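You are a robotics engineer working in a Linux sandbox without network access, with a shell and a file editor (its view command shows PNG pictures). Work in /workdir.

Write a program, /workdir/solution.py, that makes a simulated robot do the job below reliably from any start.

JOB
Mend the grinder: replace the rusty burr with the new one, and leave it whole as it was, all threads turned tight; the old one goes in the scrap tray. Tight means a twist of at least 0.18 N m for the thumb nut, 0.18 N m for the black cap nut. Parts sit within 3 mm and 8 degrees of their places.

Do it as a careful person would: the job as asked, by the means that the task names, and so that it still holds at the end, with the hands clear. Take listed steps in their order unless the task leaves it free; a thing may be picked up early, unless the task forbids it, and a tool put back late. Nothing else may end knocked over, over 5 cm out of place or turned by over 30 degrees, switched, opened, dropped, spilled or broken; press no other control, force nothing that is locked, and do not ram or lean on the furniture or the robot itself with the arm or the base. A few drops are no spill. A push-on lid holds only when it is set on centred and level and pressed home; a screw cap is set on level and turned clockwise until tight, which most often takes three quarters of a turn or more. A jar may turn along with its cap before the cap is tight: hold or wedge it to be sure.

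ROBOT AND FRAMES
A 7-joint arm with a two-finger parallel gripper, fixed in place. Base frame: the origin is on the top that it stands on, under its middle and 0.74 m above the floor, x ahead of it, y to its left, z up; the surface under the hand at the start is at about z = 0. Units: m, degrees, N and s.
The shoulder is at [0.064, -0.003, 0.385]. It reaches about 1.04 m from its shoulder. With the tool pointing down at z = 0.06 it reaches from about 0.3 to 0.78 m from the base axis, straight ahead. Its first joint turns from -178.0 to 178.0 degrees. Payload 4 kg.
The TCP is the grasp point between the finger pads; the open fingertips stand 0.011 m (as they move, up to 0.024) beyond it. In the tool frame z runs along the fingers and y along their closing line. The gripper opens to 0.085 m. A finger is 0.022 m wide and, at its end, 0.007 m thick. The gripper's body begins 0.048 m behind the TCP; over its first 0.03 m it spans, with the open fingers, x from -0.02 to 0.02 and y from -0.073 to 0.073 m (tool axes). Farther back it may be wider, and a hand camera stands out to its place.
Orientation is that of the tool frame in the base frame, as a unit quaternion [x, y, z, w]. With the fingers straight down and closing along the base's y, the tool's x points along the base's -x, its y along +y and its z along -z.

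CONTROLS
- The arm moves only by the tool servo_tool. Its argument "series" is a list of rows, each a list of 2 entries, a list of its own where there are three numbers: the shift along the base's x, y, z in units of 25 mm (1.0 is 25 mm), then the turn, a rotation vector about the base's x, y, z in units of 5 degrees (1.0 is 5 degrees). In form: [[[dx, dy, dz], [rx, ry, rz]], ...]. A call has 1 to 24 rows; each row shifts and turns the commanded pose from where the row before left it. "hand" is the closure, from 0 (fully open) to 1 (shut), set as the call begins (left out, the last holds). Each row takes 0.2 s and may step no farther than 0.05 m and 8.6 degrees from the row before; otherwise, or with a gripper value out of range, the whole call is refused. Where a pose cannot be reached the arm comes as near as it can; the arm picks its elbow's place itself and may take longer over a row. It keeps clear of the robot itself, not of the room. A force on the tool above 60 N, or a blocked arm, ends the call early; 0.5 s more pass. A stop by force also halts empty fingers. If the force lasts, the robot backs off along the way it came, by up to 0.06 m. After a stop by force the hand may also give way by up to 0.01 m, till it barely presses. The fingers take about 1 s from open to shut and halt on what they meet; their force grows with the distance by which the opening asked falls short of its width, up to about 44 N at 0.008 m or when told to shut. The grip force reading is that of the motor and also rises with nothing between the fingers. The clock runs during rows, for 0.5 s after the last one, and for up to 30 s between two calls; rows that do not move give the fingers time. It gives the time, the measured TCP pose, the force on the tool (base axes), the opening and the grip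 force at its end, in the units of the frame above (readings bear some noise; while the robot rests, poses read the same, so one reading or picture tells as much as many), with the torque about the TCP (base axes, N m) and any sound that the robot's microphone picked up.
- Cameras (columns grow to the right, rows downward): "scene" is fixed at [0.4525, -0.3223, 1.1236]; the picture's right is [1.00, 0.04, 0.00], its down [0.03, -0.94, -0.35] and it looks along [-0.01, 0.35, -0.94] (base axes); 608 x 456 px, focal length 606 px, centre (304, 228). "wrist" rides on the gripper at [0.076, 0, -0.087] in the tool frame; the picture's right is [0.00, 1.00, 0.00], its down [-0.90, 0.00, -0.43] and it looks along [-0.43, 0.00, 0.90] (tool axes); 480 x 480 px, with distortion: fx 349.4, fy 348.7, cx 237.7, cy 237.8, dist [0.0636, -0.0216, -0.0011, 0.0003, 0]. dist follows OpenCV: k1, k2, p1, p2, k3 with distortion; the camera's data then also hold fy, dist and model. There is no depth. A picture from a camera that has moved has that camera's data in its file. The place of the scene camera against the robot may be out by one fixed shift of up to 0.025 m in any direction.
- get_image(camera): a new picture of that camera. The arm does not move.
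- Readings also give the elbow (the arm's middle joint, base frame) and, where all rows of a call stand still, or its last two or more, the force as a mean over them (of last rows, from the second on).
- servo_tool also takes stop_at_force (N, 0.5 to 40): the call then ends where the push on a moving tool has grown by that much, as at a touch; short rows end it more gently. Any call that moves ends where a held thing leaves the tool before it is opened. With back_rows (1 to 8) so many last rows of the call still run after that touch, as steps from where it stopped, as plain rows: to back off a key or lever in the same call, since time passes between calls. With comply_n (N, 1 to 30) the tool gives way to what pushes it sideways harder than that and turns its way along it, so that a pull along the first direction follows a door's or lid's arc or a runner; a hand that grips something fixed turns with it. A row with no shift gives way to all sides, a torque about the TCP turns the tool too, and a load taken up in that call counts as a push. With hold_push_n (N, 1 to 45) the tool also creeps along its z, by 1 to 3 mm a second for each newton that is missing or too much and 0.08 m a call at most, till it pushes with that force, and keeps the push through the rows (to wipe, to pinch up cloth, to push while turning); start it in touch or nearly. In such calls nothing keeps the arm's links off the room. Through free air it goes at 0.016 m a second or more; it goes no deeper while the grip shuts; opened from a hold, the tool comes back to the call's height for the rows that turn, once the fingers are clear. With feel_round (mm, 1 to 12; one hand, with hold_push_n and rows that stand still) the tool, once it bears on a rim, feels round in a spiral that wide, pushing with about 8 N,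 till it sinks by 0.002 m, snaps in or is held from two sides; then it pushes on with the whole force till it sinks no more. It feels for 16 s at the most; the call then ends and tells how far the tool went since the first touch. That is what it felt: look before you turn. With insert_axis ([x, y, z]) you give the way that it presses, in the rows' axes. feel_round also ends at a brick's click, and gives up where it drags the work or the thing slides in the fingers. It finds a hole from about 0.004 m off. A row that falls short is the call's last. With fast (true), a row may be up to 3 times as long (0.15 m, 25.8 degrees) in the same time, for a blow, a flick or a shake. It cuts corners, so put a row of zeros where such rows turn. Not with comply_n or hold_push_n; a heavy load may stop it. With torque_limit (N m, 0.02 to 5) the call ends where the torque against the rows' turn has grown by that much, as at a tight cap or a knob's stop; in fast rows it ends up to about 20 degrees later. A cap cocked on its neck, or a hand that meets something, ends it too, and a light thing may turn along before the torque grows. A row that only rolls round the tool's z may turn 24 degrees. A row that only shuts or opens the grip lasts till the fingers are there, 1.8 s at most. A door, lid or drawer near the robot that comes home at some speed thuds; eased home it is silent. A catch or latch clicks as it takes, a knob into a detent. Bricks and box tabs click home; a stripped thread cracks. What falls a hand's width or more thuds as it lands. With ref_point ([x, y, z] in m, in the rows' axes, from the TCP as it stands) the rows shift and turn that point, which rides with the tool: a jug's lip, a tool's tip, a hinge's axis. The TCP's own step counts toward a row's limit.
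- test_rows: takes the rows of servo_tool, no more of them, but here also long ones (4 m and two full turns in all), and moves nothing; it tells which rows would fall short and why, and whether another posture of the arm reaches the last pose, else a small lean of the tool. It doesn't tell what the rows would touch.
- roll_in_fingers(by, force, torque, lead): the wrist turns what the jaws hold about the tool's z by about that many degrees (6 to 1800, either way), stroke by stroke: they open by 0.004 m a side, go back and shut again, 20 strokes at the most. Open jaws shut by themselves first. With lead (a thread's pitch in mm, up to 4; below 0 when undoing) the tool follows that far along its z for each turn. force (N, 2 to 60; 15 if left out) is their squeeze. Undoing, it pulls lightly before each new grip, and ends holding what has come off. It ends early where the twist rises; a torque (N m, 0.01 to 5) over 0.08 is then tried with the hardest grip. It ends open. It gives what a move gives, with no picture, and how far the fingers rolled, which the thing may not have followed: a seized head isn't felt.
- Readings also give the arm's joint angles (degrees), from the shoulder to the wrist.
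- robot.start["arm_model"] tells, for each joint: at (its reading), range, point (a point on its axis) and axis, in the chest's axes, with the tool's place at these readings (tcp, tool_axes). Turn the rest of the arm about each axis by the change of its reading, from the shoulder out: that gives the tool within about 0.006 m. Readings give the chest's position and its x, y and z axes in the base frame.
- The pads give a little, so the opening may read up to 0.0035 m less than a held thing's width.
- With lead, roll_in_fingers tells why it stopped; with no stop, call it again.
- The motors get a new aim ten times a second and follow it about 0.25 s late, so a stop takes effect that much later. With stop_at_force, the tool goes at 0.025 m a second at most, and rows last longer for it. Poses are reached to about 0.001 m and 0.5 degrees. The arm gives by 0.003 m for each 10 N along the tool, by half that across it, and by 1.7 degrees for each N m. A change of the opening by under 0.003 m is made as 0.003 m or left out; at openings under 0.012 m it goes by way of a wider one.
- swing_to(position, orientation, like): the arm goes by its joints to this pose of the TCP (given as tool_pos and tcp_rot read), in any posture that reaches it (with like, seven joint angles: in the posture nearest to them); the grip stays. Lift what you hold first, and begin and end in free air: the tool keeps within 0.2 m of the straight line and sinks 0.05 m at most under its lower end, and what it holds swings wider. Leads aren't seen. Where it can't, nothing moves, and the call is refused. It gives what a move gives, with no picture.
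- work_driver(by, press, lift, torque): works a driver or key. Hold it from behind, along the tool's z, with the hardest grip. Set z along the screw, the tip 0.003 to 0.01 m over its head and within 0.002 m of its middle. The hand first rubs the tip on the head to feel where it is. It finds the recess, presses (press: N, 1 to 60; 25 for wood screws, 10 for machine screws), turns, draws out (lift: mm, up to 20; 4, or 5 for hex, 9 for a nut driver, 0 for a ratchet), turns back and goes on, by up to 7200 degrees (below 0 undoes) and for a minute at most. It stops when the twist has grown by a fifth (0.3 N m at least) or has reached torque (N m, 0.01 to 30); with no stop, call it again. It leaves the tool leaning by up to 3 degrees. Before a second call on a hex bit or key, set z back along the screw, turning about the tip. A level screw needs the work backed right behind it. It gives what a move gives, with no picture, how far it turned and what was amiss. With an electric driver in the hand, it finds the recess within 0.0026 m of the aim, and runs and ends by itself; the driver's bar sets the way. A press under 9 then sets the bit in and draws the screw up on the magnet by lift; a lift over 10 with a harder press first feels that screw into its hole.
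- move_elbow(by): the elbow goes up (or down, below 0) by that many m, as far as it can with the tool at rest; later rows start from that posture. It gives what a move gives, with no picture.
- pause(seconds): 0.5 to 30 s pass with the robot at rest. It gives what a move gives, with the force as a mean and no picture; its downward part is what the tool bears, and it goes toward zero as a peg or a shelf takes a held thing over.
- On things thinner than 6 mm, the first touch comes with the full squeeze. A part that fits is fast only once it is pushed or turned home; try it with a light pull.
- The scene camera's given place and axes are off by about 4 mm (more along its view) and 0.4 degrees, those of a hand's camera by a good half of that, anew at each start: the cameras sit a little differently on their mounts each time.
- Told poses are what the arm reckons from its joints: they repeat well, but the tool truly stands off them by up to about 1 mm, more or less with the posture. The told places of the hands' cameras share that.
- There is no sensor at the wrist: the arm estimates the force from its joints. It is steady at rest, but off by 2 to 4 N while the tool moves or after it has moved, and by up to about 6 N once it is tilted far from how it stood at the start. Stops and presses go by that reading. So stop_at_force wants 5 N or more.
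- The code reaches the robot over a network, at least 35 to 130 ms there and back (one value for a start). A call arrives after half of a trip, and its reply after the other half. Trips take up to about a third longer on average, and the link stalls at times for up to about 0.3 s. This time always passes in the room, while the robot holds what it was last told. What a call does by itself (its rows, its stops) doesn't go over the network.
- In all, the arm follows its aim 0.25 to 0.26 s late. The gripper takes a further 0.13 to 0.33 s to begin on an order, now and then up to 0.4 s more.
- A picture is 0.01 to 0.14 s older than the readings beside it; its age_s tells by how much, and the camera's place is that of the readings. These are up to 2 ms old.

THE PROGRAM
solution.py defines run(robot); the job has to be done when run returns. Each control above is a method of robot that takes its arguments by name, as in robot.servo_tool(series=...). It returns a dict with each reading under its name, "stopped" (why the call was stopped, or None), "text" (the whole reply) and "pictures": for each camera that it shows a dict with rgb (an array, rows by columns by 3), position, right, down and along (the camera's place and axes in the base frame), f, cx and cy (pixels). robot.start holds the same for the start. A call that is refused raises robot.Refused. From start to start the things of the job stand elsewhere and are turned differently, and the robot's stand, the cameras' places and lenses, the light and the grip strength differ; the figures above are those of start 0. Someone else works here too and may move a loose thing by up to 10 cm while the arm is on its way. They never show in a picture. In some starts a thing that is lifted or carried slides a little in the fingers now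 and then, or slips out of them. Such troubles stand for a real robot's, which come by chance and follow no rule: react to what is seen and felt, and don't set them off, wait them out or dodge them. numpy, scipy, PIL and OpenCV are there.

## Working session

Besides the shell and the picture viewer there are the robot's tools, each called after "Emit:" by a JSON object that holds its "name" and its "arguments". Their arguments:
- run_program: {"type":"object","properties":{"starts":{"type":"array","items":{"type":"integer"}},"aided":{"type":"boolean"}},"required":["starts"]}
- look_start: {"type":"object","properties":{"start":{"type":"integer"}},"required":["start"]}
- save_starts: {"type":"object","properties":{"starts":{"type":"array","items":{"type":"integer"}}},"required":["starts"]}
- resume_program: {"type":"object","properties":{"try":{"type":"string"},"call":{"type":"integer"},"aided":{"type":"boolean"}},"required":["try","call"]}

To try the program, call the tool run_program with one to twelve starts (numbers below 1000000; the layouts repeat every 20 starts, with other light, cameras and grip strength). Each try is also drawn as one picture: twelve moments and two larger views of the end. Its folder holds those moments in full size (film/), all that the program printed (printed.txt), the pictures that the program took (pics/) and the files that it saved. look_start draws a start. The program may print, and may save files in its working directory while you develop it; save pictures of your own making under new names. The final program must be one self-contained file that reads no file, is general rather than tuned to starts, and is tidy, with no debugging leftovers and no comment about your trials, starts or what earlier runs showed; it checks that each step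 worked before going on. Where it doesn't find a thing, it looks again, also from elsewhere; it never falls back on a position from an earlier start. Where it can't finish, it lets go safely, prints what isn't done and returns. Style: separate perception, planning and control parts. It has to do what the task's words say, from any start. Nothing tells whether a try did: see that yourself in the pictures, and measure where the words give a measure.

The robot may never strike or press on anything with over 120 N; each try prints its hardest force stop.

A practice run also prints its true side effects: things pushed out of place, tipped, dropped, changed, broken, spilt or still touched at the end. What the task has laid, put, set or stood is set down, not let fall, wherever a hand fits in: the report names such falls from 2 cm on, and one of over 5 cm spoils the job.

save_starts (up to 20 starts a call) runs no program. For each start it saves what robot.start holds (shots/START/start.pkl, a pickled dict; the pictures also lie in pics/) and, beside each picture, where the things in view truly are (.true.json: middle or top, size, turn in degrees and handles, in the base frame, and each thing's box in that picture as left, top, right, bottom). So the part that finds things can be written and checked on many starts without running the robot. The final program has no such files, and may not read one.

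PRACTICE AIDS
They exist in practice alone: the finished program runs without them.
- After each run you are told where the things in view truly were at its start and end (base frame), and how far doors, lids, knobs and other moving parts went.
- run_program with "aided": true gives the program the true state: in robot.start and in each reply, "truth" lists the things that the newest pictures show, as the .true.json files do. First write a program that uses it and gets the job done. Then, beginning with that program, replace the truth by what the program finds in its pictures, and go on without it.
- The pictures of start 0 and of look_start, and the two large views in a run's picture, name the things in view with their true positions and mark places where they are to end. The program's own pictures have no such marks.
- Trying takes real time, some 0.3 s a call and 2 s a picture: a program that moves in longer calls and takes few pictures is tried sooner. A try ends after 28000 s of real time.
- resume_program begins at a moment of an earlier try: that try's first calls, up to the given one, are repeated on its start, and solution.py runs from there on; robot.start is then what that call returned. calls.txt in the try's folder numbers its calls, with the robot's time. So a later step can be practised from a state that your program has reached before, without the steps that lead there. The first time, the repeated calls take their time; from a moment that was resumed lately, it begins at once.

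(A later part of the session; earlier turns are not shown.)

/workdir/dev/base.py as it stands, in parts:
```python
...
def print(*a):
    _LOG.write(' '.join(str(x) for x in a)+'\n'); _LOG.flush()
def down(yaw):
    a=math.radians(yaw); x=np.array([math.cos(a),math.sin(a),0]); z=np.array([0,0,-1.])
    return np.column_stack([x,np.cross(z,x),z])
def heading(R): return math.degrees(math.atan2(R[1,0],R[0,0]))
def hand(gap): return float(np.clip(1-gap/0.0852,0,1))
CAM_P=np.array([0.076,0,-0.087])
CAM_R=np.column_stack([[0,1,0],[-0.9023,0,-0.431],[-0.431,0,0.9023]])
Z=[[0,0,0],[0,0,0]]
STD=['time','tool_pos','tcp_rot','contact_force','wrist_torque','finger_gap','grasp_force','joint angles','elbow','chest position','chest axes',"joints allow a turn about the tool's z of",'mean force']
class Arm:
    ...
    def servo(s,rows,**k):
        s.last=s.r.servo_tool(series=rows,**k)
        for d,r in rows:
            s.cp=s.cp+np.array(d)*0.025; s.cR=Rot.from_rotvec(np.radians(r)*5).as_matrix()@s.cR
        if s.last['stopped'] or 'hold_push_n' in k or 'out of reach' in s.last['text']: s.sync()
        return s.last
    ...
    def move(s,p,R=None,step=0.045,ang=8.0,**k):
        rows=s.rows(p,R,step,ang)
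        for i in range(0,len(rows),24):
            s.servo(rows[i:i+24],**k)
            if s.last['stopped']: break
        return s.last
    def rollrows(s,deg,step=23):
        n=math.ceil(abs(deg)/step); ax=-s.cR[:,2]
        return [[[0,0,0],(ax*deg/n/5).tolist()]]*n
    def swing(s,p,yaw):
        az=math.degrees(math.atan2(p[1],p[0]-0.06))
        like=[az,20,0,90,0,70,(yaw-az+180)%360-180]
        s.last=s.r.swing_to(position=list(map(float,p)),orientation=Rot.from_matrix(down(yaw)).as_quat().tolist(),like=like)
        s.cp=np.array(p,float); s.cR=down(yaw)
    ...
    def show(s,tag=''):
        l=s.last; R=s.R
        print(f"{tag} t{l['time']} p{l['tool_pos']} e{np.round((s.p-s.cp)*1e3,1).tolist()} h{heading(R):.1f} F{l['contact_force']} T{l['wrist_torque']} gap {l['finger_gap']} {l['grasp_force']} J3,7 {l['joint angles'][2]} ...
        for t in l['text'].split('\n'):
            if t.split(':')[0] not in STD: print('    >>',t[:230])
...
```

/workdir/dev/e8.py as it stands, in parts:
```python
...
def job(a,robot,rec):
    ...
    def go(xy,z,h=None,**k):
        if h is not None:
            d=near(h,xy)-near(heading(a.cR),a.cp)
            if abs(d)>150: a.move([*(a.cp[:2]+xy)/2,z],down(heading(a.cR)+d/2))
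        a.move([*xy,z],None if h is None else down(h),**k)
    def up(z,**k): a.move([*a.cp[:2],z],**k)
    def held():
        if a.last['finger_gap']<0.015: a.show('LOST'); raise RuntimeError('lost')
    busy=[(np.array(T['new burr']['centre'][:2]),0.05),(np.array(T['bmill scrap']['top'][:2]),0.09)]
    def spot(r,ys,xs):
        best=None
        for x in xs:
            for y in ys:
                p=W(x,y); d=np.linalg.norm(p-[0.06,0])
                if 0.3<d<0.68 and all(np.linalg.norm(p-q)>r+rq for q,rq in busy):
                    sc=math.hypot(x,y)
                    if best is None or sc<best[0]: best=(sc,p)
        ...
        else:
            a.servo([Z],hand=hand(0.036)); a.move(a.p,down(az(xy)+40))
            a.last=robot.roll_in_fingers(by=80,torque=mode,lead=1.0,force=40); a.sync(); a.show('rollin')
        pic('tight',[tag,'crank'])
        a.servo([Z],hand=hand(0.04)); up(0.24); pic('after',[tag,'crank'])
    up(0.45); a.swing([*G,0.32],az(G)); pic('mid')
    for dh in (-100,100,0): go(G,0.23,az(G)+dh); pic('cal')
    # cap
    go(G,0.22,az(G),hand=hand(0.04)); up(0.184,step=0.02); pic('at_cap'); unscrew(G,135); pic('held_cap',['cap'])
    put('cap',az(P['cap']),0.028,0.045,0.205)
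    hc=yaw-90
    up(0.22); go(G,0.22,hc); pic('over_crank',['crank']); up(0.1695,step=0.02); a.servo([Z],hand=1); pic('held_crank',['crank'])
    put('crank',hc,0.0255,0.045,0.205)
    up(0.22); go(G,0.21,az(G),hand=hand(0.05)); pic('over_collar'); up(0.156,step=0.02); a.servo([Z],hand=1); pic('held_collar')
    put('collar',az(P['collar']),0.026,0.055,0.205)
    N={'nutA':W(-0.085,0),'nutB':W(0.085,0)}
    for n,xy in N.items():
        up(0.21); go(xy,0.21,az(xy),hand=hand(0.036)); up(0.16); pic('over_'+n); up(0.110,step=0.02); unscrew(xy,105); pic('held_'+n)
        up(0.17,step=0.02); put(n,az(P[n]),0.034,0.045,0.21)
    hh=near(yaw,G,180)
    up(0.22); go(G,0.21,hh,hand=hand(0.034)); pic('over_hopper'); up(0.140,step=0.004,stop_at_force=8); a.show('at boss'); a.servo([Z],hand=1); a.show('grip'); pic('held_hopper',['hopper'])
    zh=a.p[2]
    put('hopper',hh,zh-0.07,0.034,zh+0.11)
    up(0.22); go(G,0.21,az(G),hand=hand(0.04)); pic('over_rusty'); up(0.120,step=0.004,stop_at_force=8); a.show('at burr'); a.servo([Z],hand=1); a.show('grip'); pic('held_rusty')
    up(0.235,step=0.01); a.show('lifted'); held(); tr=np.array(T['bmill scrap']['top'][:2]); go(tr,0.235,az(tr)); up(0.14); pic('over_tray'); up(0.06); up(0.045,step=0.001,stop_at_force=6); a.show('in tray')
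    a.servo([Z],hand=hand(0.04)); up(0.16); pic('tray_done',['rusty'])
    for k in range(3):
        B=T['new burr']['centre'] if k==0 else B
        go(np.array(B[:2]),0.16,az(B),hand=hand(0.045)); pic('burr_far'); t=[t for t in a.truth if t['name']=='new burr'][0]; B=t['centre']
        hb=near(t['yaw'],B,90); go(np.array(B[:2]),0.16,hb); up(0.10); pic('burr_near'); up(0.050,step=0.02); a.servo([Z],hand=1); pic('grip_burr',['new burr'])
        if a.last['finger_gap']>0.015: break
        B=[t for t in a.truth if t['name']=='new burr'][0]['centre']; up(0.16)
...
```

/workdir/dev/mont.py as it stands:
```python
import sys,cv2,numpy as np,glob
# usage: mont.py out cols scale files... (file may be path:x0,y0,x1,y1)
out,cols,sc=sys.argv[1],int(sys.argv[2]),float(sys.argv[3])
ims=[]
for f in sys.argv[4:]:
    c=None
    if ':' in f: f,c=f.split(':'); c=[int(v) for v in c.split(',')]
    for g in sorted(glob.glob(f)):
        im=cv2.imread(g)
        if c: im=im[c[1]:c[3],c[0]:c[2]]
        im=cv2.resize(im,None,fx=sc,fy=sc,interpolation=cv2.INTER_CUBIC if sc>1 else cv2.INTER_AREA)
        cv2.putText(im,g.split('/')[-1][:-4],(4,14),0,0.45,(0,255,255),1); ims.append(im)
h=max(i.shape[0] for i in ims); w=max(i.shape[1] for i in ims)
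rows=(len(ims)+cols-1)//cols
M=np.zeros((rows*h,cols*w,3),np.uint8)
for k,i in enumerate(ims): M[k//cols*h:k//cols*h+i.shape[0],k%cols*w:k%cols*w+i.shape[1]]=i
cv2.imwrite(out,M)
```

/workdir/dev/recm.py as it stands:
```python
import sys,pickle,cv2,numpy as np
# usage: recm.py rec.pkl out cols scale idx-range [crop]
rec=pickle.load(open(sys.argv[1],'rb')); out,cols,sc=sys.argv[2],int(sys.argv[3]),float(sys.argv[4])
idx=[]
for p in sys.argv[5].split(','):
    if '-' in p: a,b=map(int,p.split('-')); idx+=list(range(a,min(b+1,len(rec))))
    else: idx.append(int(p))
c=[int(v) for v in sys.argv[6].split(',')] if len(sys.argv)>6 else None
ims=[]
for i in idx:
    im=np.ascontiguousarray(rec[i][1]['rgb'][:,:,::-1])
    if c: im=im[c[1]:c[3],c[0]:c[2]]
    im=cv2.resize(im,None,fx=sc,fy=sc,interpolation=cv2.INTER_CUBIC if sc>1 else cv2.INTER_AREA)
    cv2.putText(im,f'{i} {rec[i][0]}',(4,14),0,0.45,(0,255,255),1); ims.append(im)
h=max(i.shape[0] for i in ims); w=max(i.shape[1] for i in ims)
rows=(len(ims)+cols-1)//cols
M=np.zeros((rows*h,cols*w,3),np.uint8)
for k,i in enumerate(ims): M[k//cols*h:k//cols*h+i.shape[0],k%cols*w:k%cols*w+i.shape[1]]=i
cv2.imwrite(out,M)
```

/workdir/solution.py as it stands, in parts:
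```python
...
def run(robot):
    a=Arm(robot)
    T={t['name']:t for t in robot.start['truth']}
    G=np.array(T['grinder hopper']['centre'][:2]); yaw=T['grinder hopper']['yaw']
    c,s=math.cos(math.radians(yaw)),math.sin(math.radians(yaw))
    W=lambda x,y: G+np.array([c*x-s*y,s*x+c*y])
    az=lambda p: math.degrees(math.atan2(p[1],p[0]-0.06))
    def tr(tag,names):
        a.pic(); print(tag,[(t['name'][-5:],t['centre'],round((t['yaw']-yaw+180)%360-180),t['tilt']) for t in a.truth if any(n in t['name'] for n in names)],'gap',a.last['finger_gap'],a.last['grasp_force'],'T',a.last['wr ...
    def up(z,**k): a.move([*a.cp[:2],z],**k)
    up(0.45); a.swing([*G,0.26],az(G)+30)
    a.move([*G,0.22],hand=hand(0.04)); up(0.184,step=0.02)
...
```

View /workdir/v/a.png

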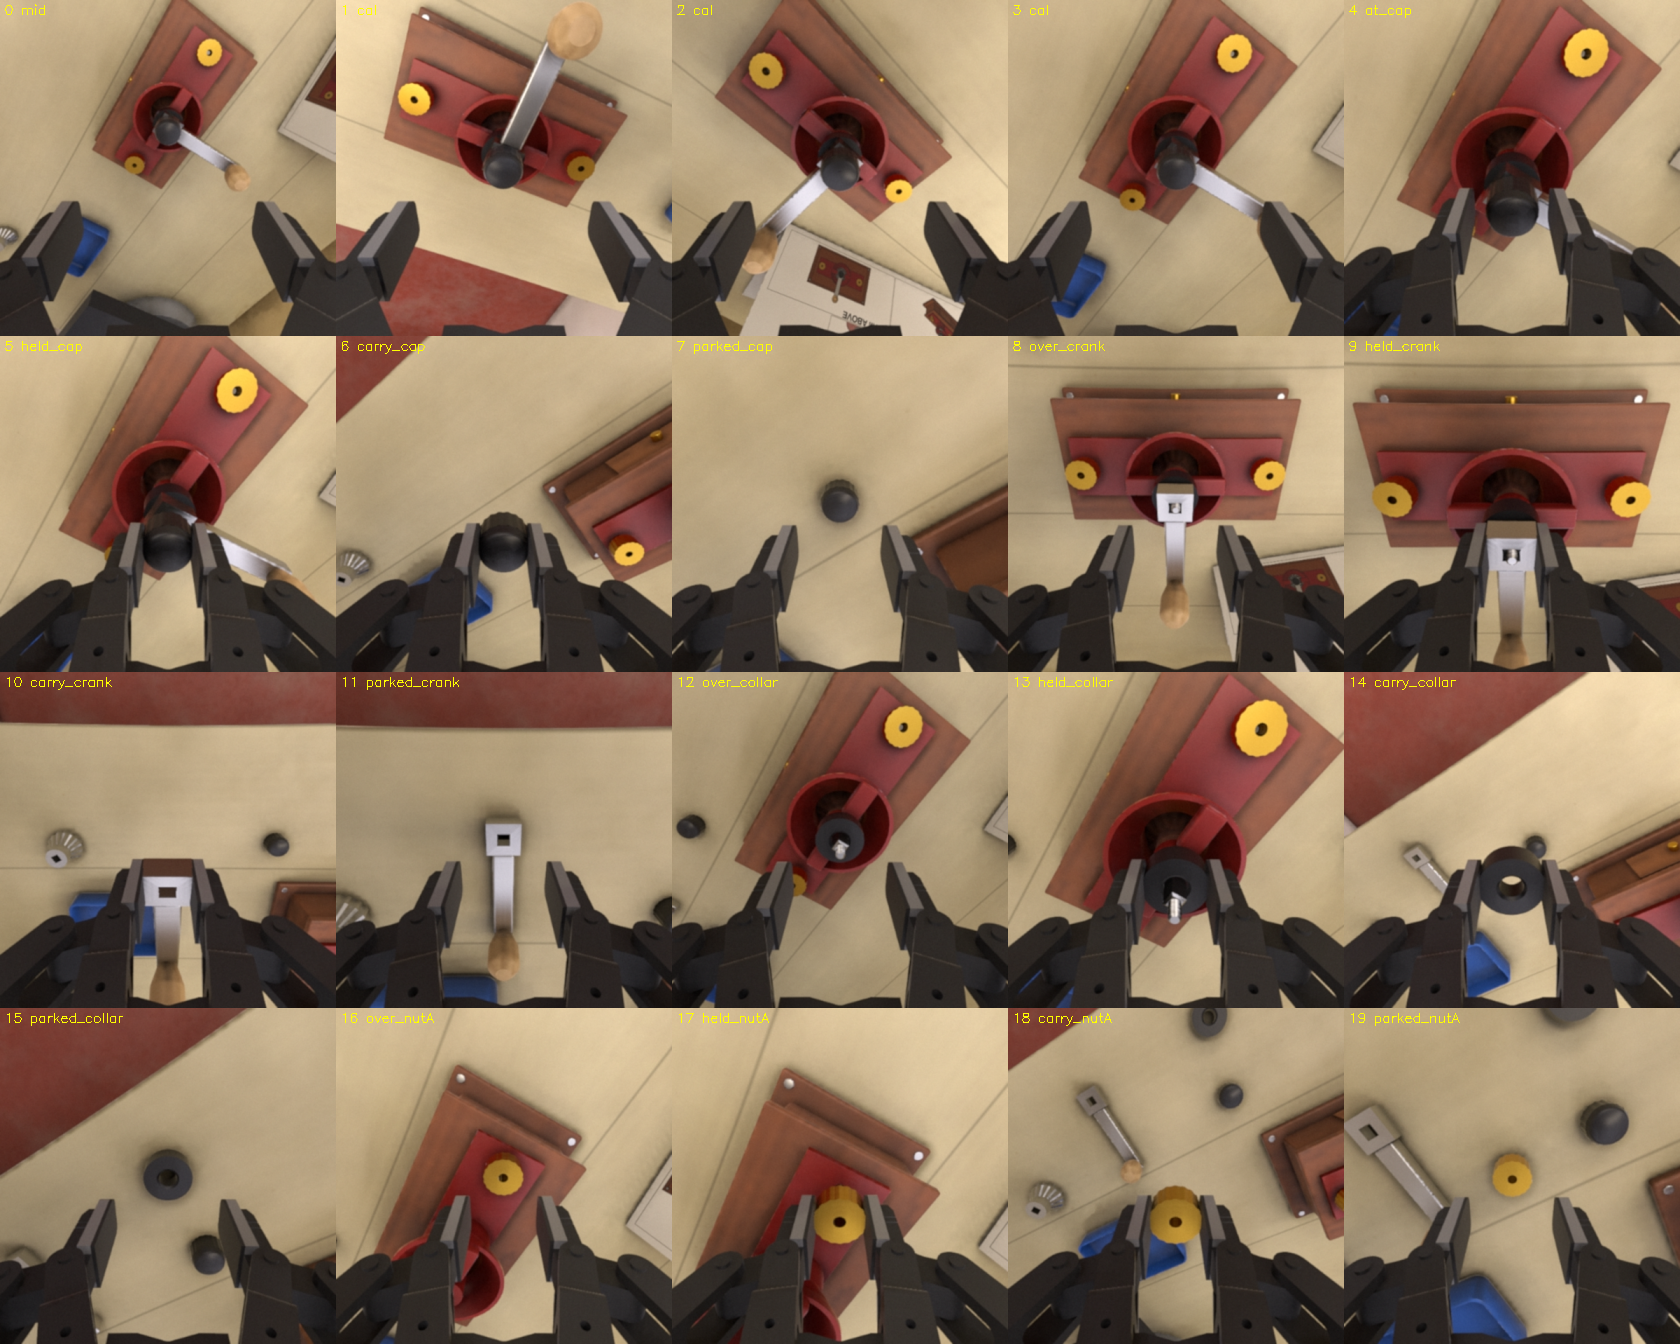

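```bash
cd /workdir && python dev/recm.py runs/009_start9/rec.pkl v/a.png 5 0.7 24-43
```

```text
(no output)
```

View /workdir/v/a.png

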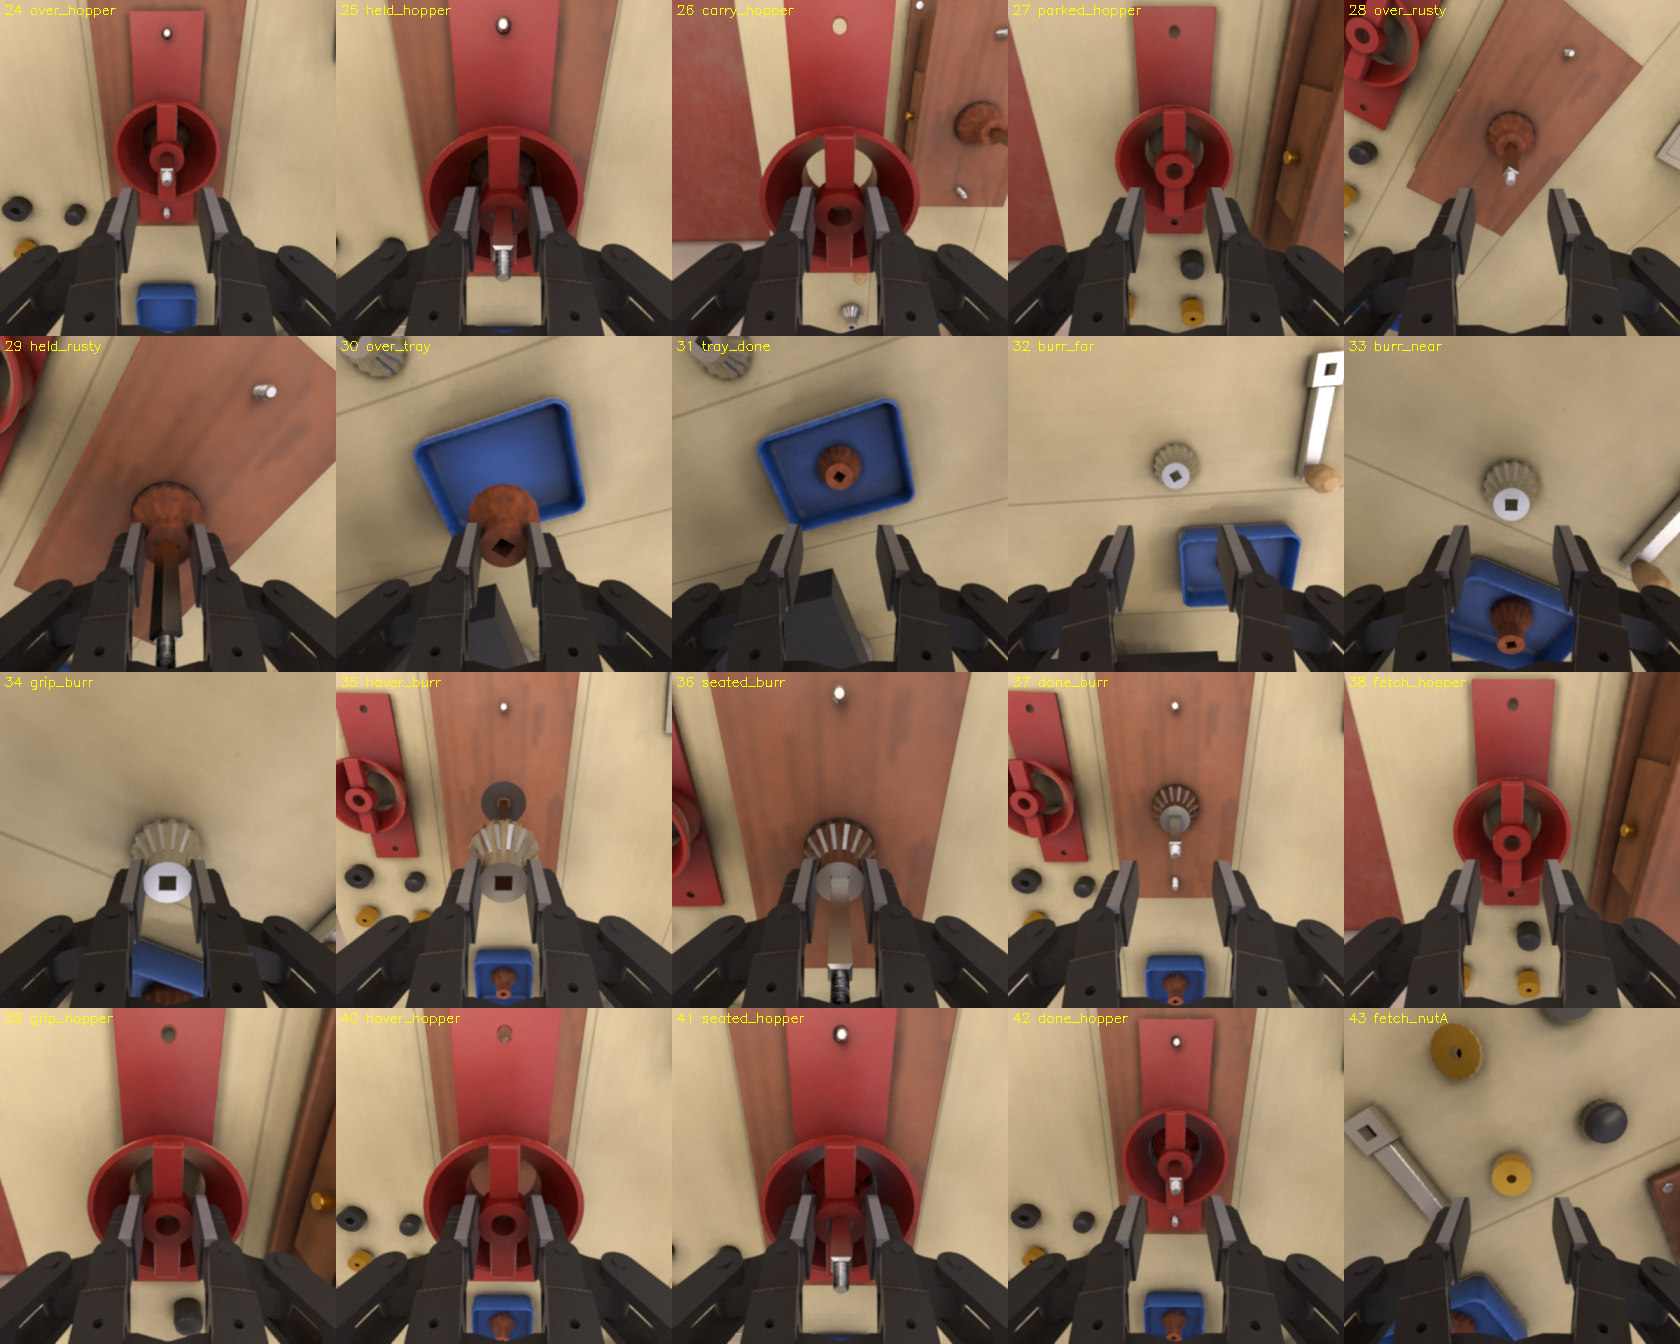

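```bash
cd /workdir && for r in 002 005 006 007; do ls runs/${r}_start0/pics/*.png | wc -l; done; python dev/mont.py v/a.png 8 0.42 'runs/002_start0/pics/*wrist.png' 'runs/005_start0/pics/*wrist.png'; python dev/mont.py v/b.png 8 0.42 'runs/006_start0/pics/*wrist.png' 'runs/007_start0/pics/*wrist.png'
```

```text
12
19
4
28
```

View /workdir/v/a.png

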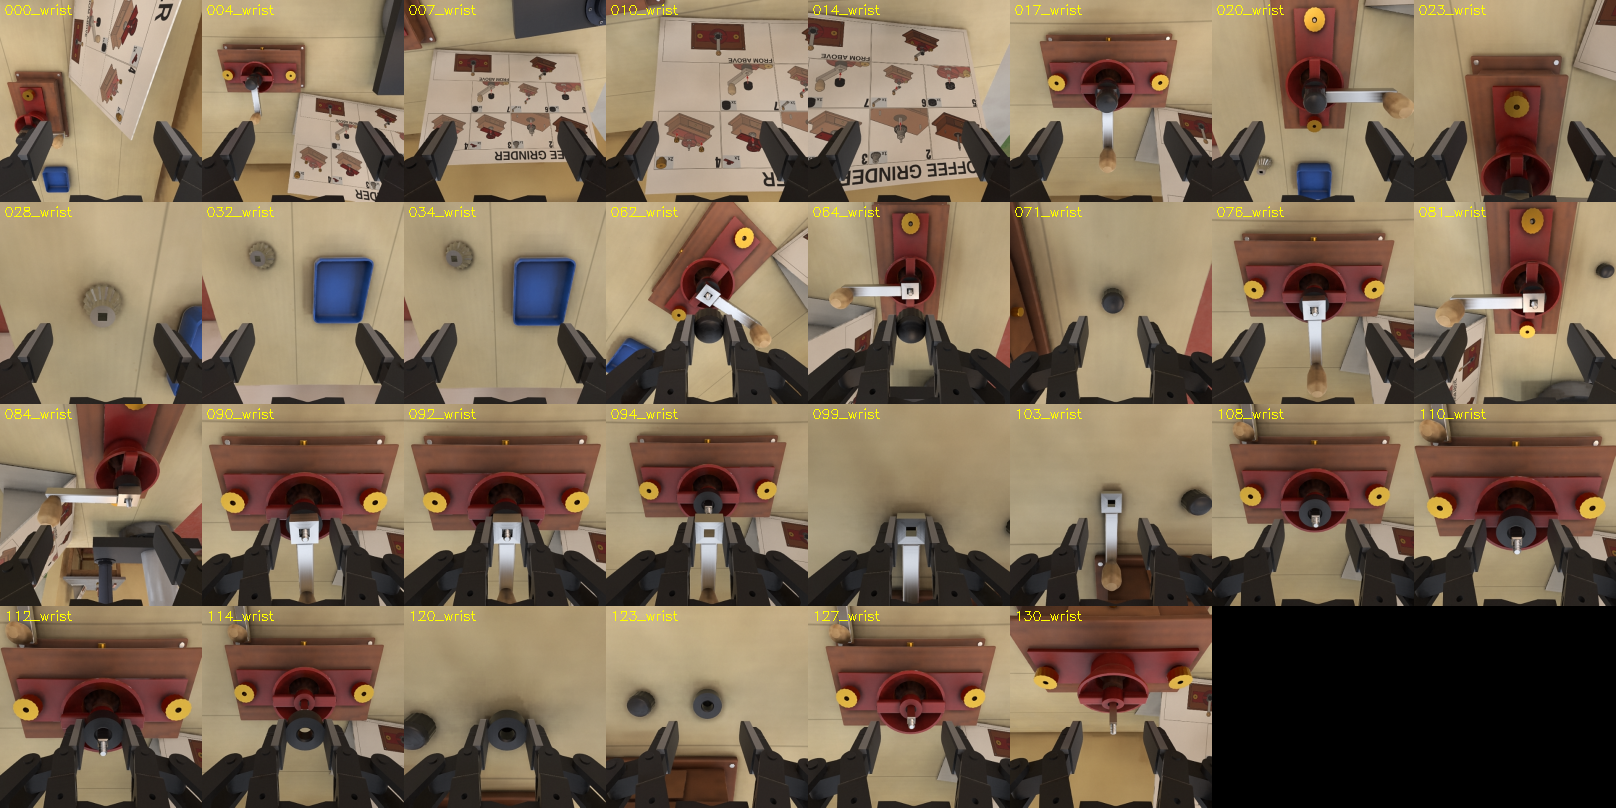

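View /workdir/v/b.png

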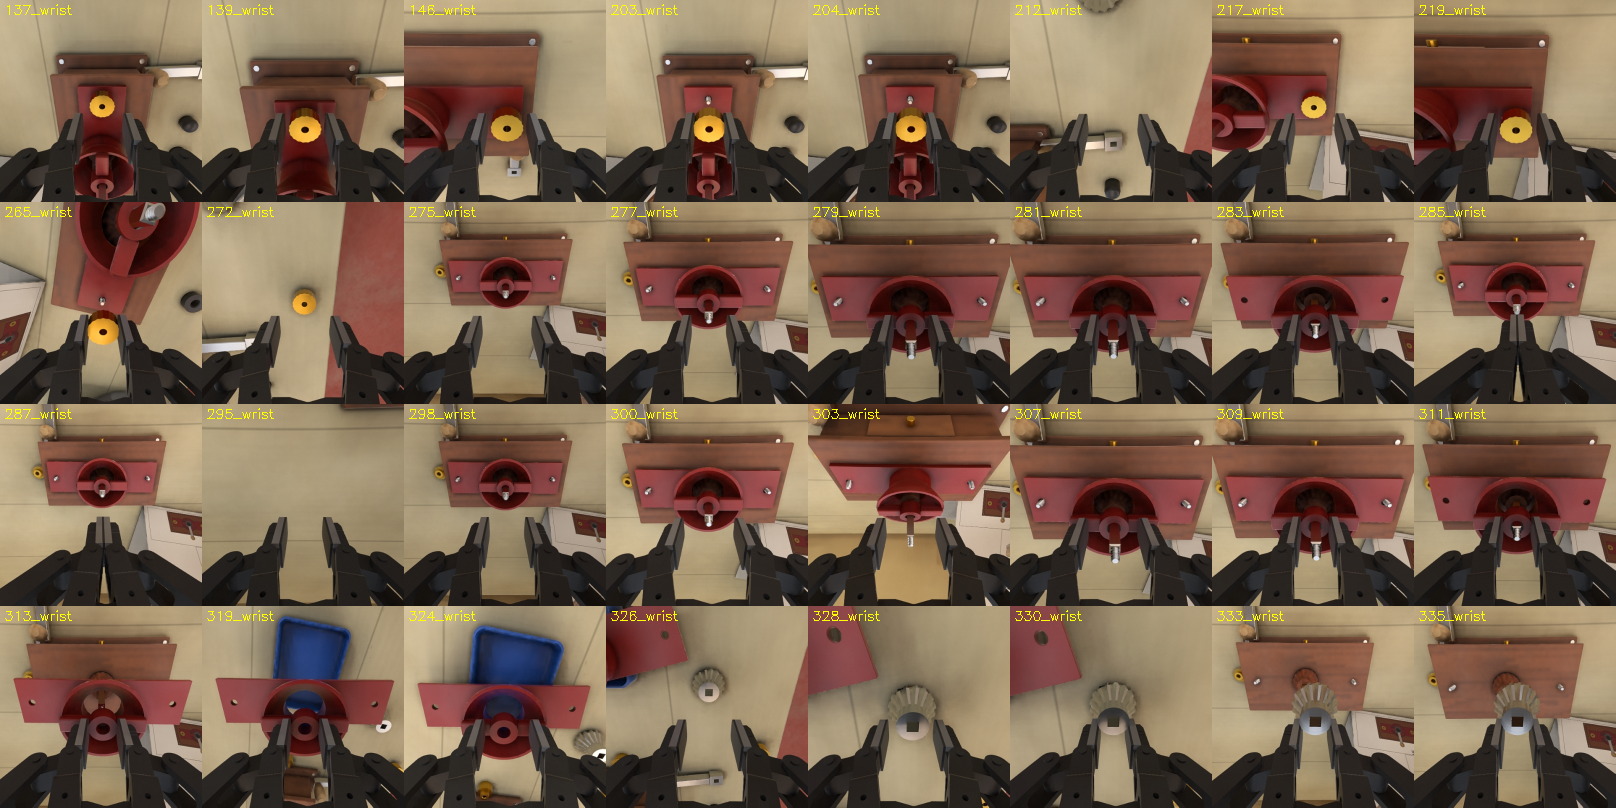

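```bash
cd /workdir && cat > dev/e10.py <<'E'
def run(robot):
    a=Arm(robot); rec=[]
    try: job(a,robot,rec)
    except Exception as e:
        import traceback; print(traceback.format_exc())
    pickle.dump(rec,open('rec.pkl','wb'))
def job(a,robot,rec):
    T={t['name']:t for t in robot.start['truth']}
    G=np.array(T['grinder hopper']['centre'][:2]); yaw=T['grinder hopper']['yaw']
    c,s=math.cos(math.radians(yaw)),math.sin(math.radians(yaw))
    W=lambda x,y: G+np.array([c*x-s*y,s*x+c*y])
    az=lambda p: math.degrees(math.atan2(p[1],p[0]-0.06))
    def near(h,p,per=360): return az(p)+(h-az(p)+per/2)%per-per/2
    rng=np.random.default_rng(int(robot.start['pictures']['wrist']['rgb'].sum()))
    GEOM=abs(T['new burr']['centre'][0]-0.087)<0.02 or abs(T['new burr']['centre'][0]-0.354)<0.01
    print('GEOM',GEOM)
    def pic(tag,names=(),cam='wrist'):
        p=a.pic(names,cam); rec.append((tag,p,a.truth,{k:a.last[k] for k in ('tool_pos','tcp_rot','finger_gap','joint angles')}))
    def go(xy,z,h=None,**k):
        xy=np.array(xy[:2])
        if h is not None:
            d=near(h,xy)-near(heading(a.cR),a.cp)
            if abs(d)>150: a.move([*(a.cp[:2]+xy)/2,z],down(heading(a.cR)+d/2))
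        a.move([*xy,z],None if h is None else down(h),**k)
    def up(z,**k): a.move([*a.cp[:2],z],**k)
    def tilt(h,t): return down(h)@Rot.from_euler('y',t,degrees=True).as_matrix()
    busy=[(np.array(T['new burr']['centre'][:2]),0.06),(np.array(T['bmill scrap']['top'][:2]),0.09)]
    def spot(r,ys,xs):
        for rr in (r,0.7*r,0.4*r,0):
            best=None
            for x in xs:
                for y in ys:
                    p=W(x,y); d=np.linalg.norm(p-[0.06,0])
                    if 0.33<d<0.68 and all(np.linalg.norm(p-q)>rr+rq for q,rq in busy):
                        sc=math.hypot(x,y)
                        if best is None or sc<best[0]: best=(sc,p)
            if best: break
        busy.append((best[1],r)); return best[1]
    xs=np.arange(-0.4,0.4,0.01); P={}
    for n in ('cap','collar','nutA','nutB'): P[n]=spot(0.05,[-0.17],xs)
    P['crank']=spot(0.07,[-0.18],xs); P['rusty']=spot(0.05,[-0.17],xs)
    P['hopper']=spot(0.10,[-0.17,0],[x for x in xs if abs(x)>0.26])
    def unscrew(xy,half):
        a.servo([Z]+a.rollrows(-half),hand=hand(0.036),torque_limit=0.6)
        for k in range(20):
            a.servo([Z]+a.rollrows(2*half)+[[[0,0,2*half/360/25],[0,0,0]]],hand=1)
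            if (k+1)*2*half>=1900:
                z=a.cp[2]; z0=a.p[2]; f0=a.last['contact_force'][2]
                a.servo([[[0,0,0.18],[0,0,0]],Z,Z])
                print('pull',(k+1)*2*half,round((a.p[2]-z0)*1e3,1),round(a.last['contact_force'][2]-f0,1))
                if a.p[2]-z0>0.003:
                    up(z+0.02,step=0.002,stop_at_force=10); a.show('lift')
                    if not a.last['stopped']: a.servo(a.rollrows(-half)); return
                a.move([*xy,z])
            a.servo([Z]+a.rollrows(-2*half),hand=hand(0.036))
        raise RuntimeError('stuck')
    NAME={'cap':'black cap nut','collar':'black collar','nutA':'thumb nut','nutB':'thumb nut','crank':'grinder crank','rusty':'rusty burr','hopper':'grinder hopper','new':'new burr'}
    seen=[]
    def where(n):
        out=[]
        for cam in ('wrist','scene'):
            pic('look_'+n,[NAME[n]],cam)
            out=[t['centre'] for t in a.truth if t['name']==NAME[n] and all(np.linalg.norm(np.subtract(t['centre'],q))>0.01 for q in seen) and not (n=='nutA' and np.linalg.norm(t['centre'][:2]-W(0.085,0))<0.004)]
            if out: break
        if out: seen.append(out[0]); return np.array(out[0])
    def views(n):
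        q=where(n)
        if q is None or not 0.28<np.linalg.norm(q[:2]-[0.06,0])<0.72 or q[2]<-0.01: print('GONE',n,q); return
        low=np.linalg.norm(q[:2]-G)>0.15
        for dh,z in ((0,0.21),(70,0.13 if low else 0.21),(-70,0.13 if low else 0.21)):
            go(q,max(z,a.cp[2]),az(q)+dh,hand=hand(0.05)); up(z); pic('view_'+n)
        if GEOM and low:
            h=near(yaw-90,q); up(0.22); go(q,0.22,h)
            R=tilt(h,-42)
            if R[2,0]>0: R=tilt(h,42)
            eye=q+0.15*(-(R@CAM_R[:,2])); p=eye-R@CAM_P; p[2]=max(p[2],0.05)
            a.move([*p[:2],0.22],R); a.move(p,stop_at_force=10); pic('side_'+n); up(0.22); a.move([*q[:2],0.22],down(h))
        up(0.22)
    def put(n,h,z,gap,zt):
        up(zt,step=0.02)
        if a.last['finger_gap']>0.015: go(P[n],zt,h)
        if a.last['finger_gap']<0.015: a.show('LOST '+n); up(0.25,hand=hand(0.05)); views(n); return
        pic('carry_'+n)
        if GEOM or n=='hopper':
            up(z+0.004,step=0.03); up(z-0.008,step=0.001,stop_at_force=6)
        else:
            t=rng.uniform(40,65); R=tilt(h,t)
            if R[2,0]<0: R=tilt(h,-t)
            if n=='crank': R=down(h)@Rot.from_euler('x',50*rng.choice([-1,1]),degrees=True).as_matrix()
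            a.move([*P[n],zt],R); up(z+rng.uniform(0.01,0.05)+(0.03 if n=='crank' else 0),step=0.005,stop_at_force=10)
        a.servo([Z,Z,Z],hand=hand(gap)); up(0.22); a.move([*P[n],0.22],down(h)); views(n)
    up(0.45); a.swing([*G,0.32],az(G)); pic('mid')
    for dh in (-100,100,0): go(G,0.23,az(G)+dh); pic('cal')
    go(G,0.22,az(G),hand=hand(0.04)); up(0.184,step=0.02); pic('at_cap'); unscrew(G,150); pic('held_cap',['cap'])
    put('cap',near(yaw,P['cap'],180),0.028,0.045,0.215)
    hc=yaw-90
    up(0.22); go(G,0.22,hc,hand=hand(0.045)); pic('over_crank',['crank']); up(0.1695,step=0.02); a.servo([Z],hand=1); pic('held_crank',['crank'])
    up(0.205,step=0.02); put('crank',near(yaw,P['crank'],180),0.0255,0.045,0.215)
    up(0.22); go(G,0.21,az(G),hand=hand(0.05)); pic('over_collar'); up(0.156,step=0.02); a.servo([Z],hand=1); pic('held_collar')
    put('collar',near(yaw,P['collar'],180),0.026,0.055,0.215)
    N={'nutA':W(-0.085,0),'nutB':W(0.085,0)}
    for n,xy in N.items():
        up(0.21); go(xy,0.21,az(xy),hand=hand(0.036)); up(0.16); pic('over_'+n); up(0.110,step=0.02); unscrew(xy,150); pic('held_'+n)
        up(0.17,step=0.02); put(n,near(yaw,P[n],180),0.034,0.045,0.21)
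    hh=near(yaw,G,180)
    up(0.22); go(G,0.21,hh,hand=hand(0.034)); pic('over_hopper'); up(0.140,step=0.004,stop_at_force=8); a.servo([Z],hand=1); pic('held_hopper',['hopper'])
    zh=a.p[2]
    put('hopper',hh,zh-0.07,0.034,zh+0.11)
    up(0.22); go(G,0.21,az(G),hand=hand(0.04)); pic('over_rusty'); up(0.120,step=0.004,stop_at_force=8); a.servo([Z],hand=1); pic('held_rusty')
    put('rusty',near(yaw,P['rusty'],180),0.05,0.05,0.235)
    seen.clear(); go(T['new burr']['centre'],0.22,az(T['new burr']['centre'])); views('new'); seen.clear(); q=where('new')
    go(q,0.2,az(q),hand=hand(0.045)); up(0.05,step=0.02); a.servo([Z],hand=1); pic('held_new'); P['new']=q[:2]; seen.clear()
    if not GEOM: put('new',near(yaw,q,180),0.05,0.05,0.2)
    else:
        a.servo([Z],hand=hand(0.045)); up(0.24); go(G,0.24,near(yaw-90,G))
        R=tilt(near(yaw-90,G),-42)
        if R[2,0]>0: R=tilt(near(yaw-90,G),42)
        eye=np.array([*G,0.125])+0.19*(-(R@CAM_R[:,2])); p=eye-R@CAM_P
        a.move([*p[:2],0.24],R); a.move(p,hand=0); pic('side_spindle'); up(0.24); a.move([*G,0.24],down(near(yaw-90,G)))
        q=W(0,-0.17); go(q,0.24,near(yaw,q,180))
        for g in (0.0852,0.06,0.045,0.034,0.025,0.012,0): a.servo([Z,Z],hand=hand(g)); pic('fingers')
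E
cat dev/base.py dev/e10.py > solution.py
```

```text
(no output)
```

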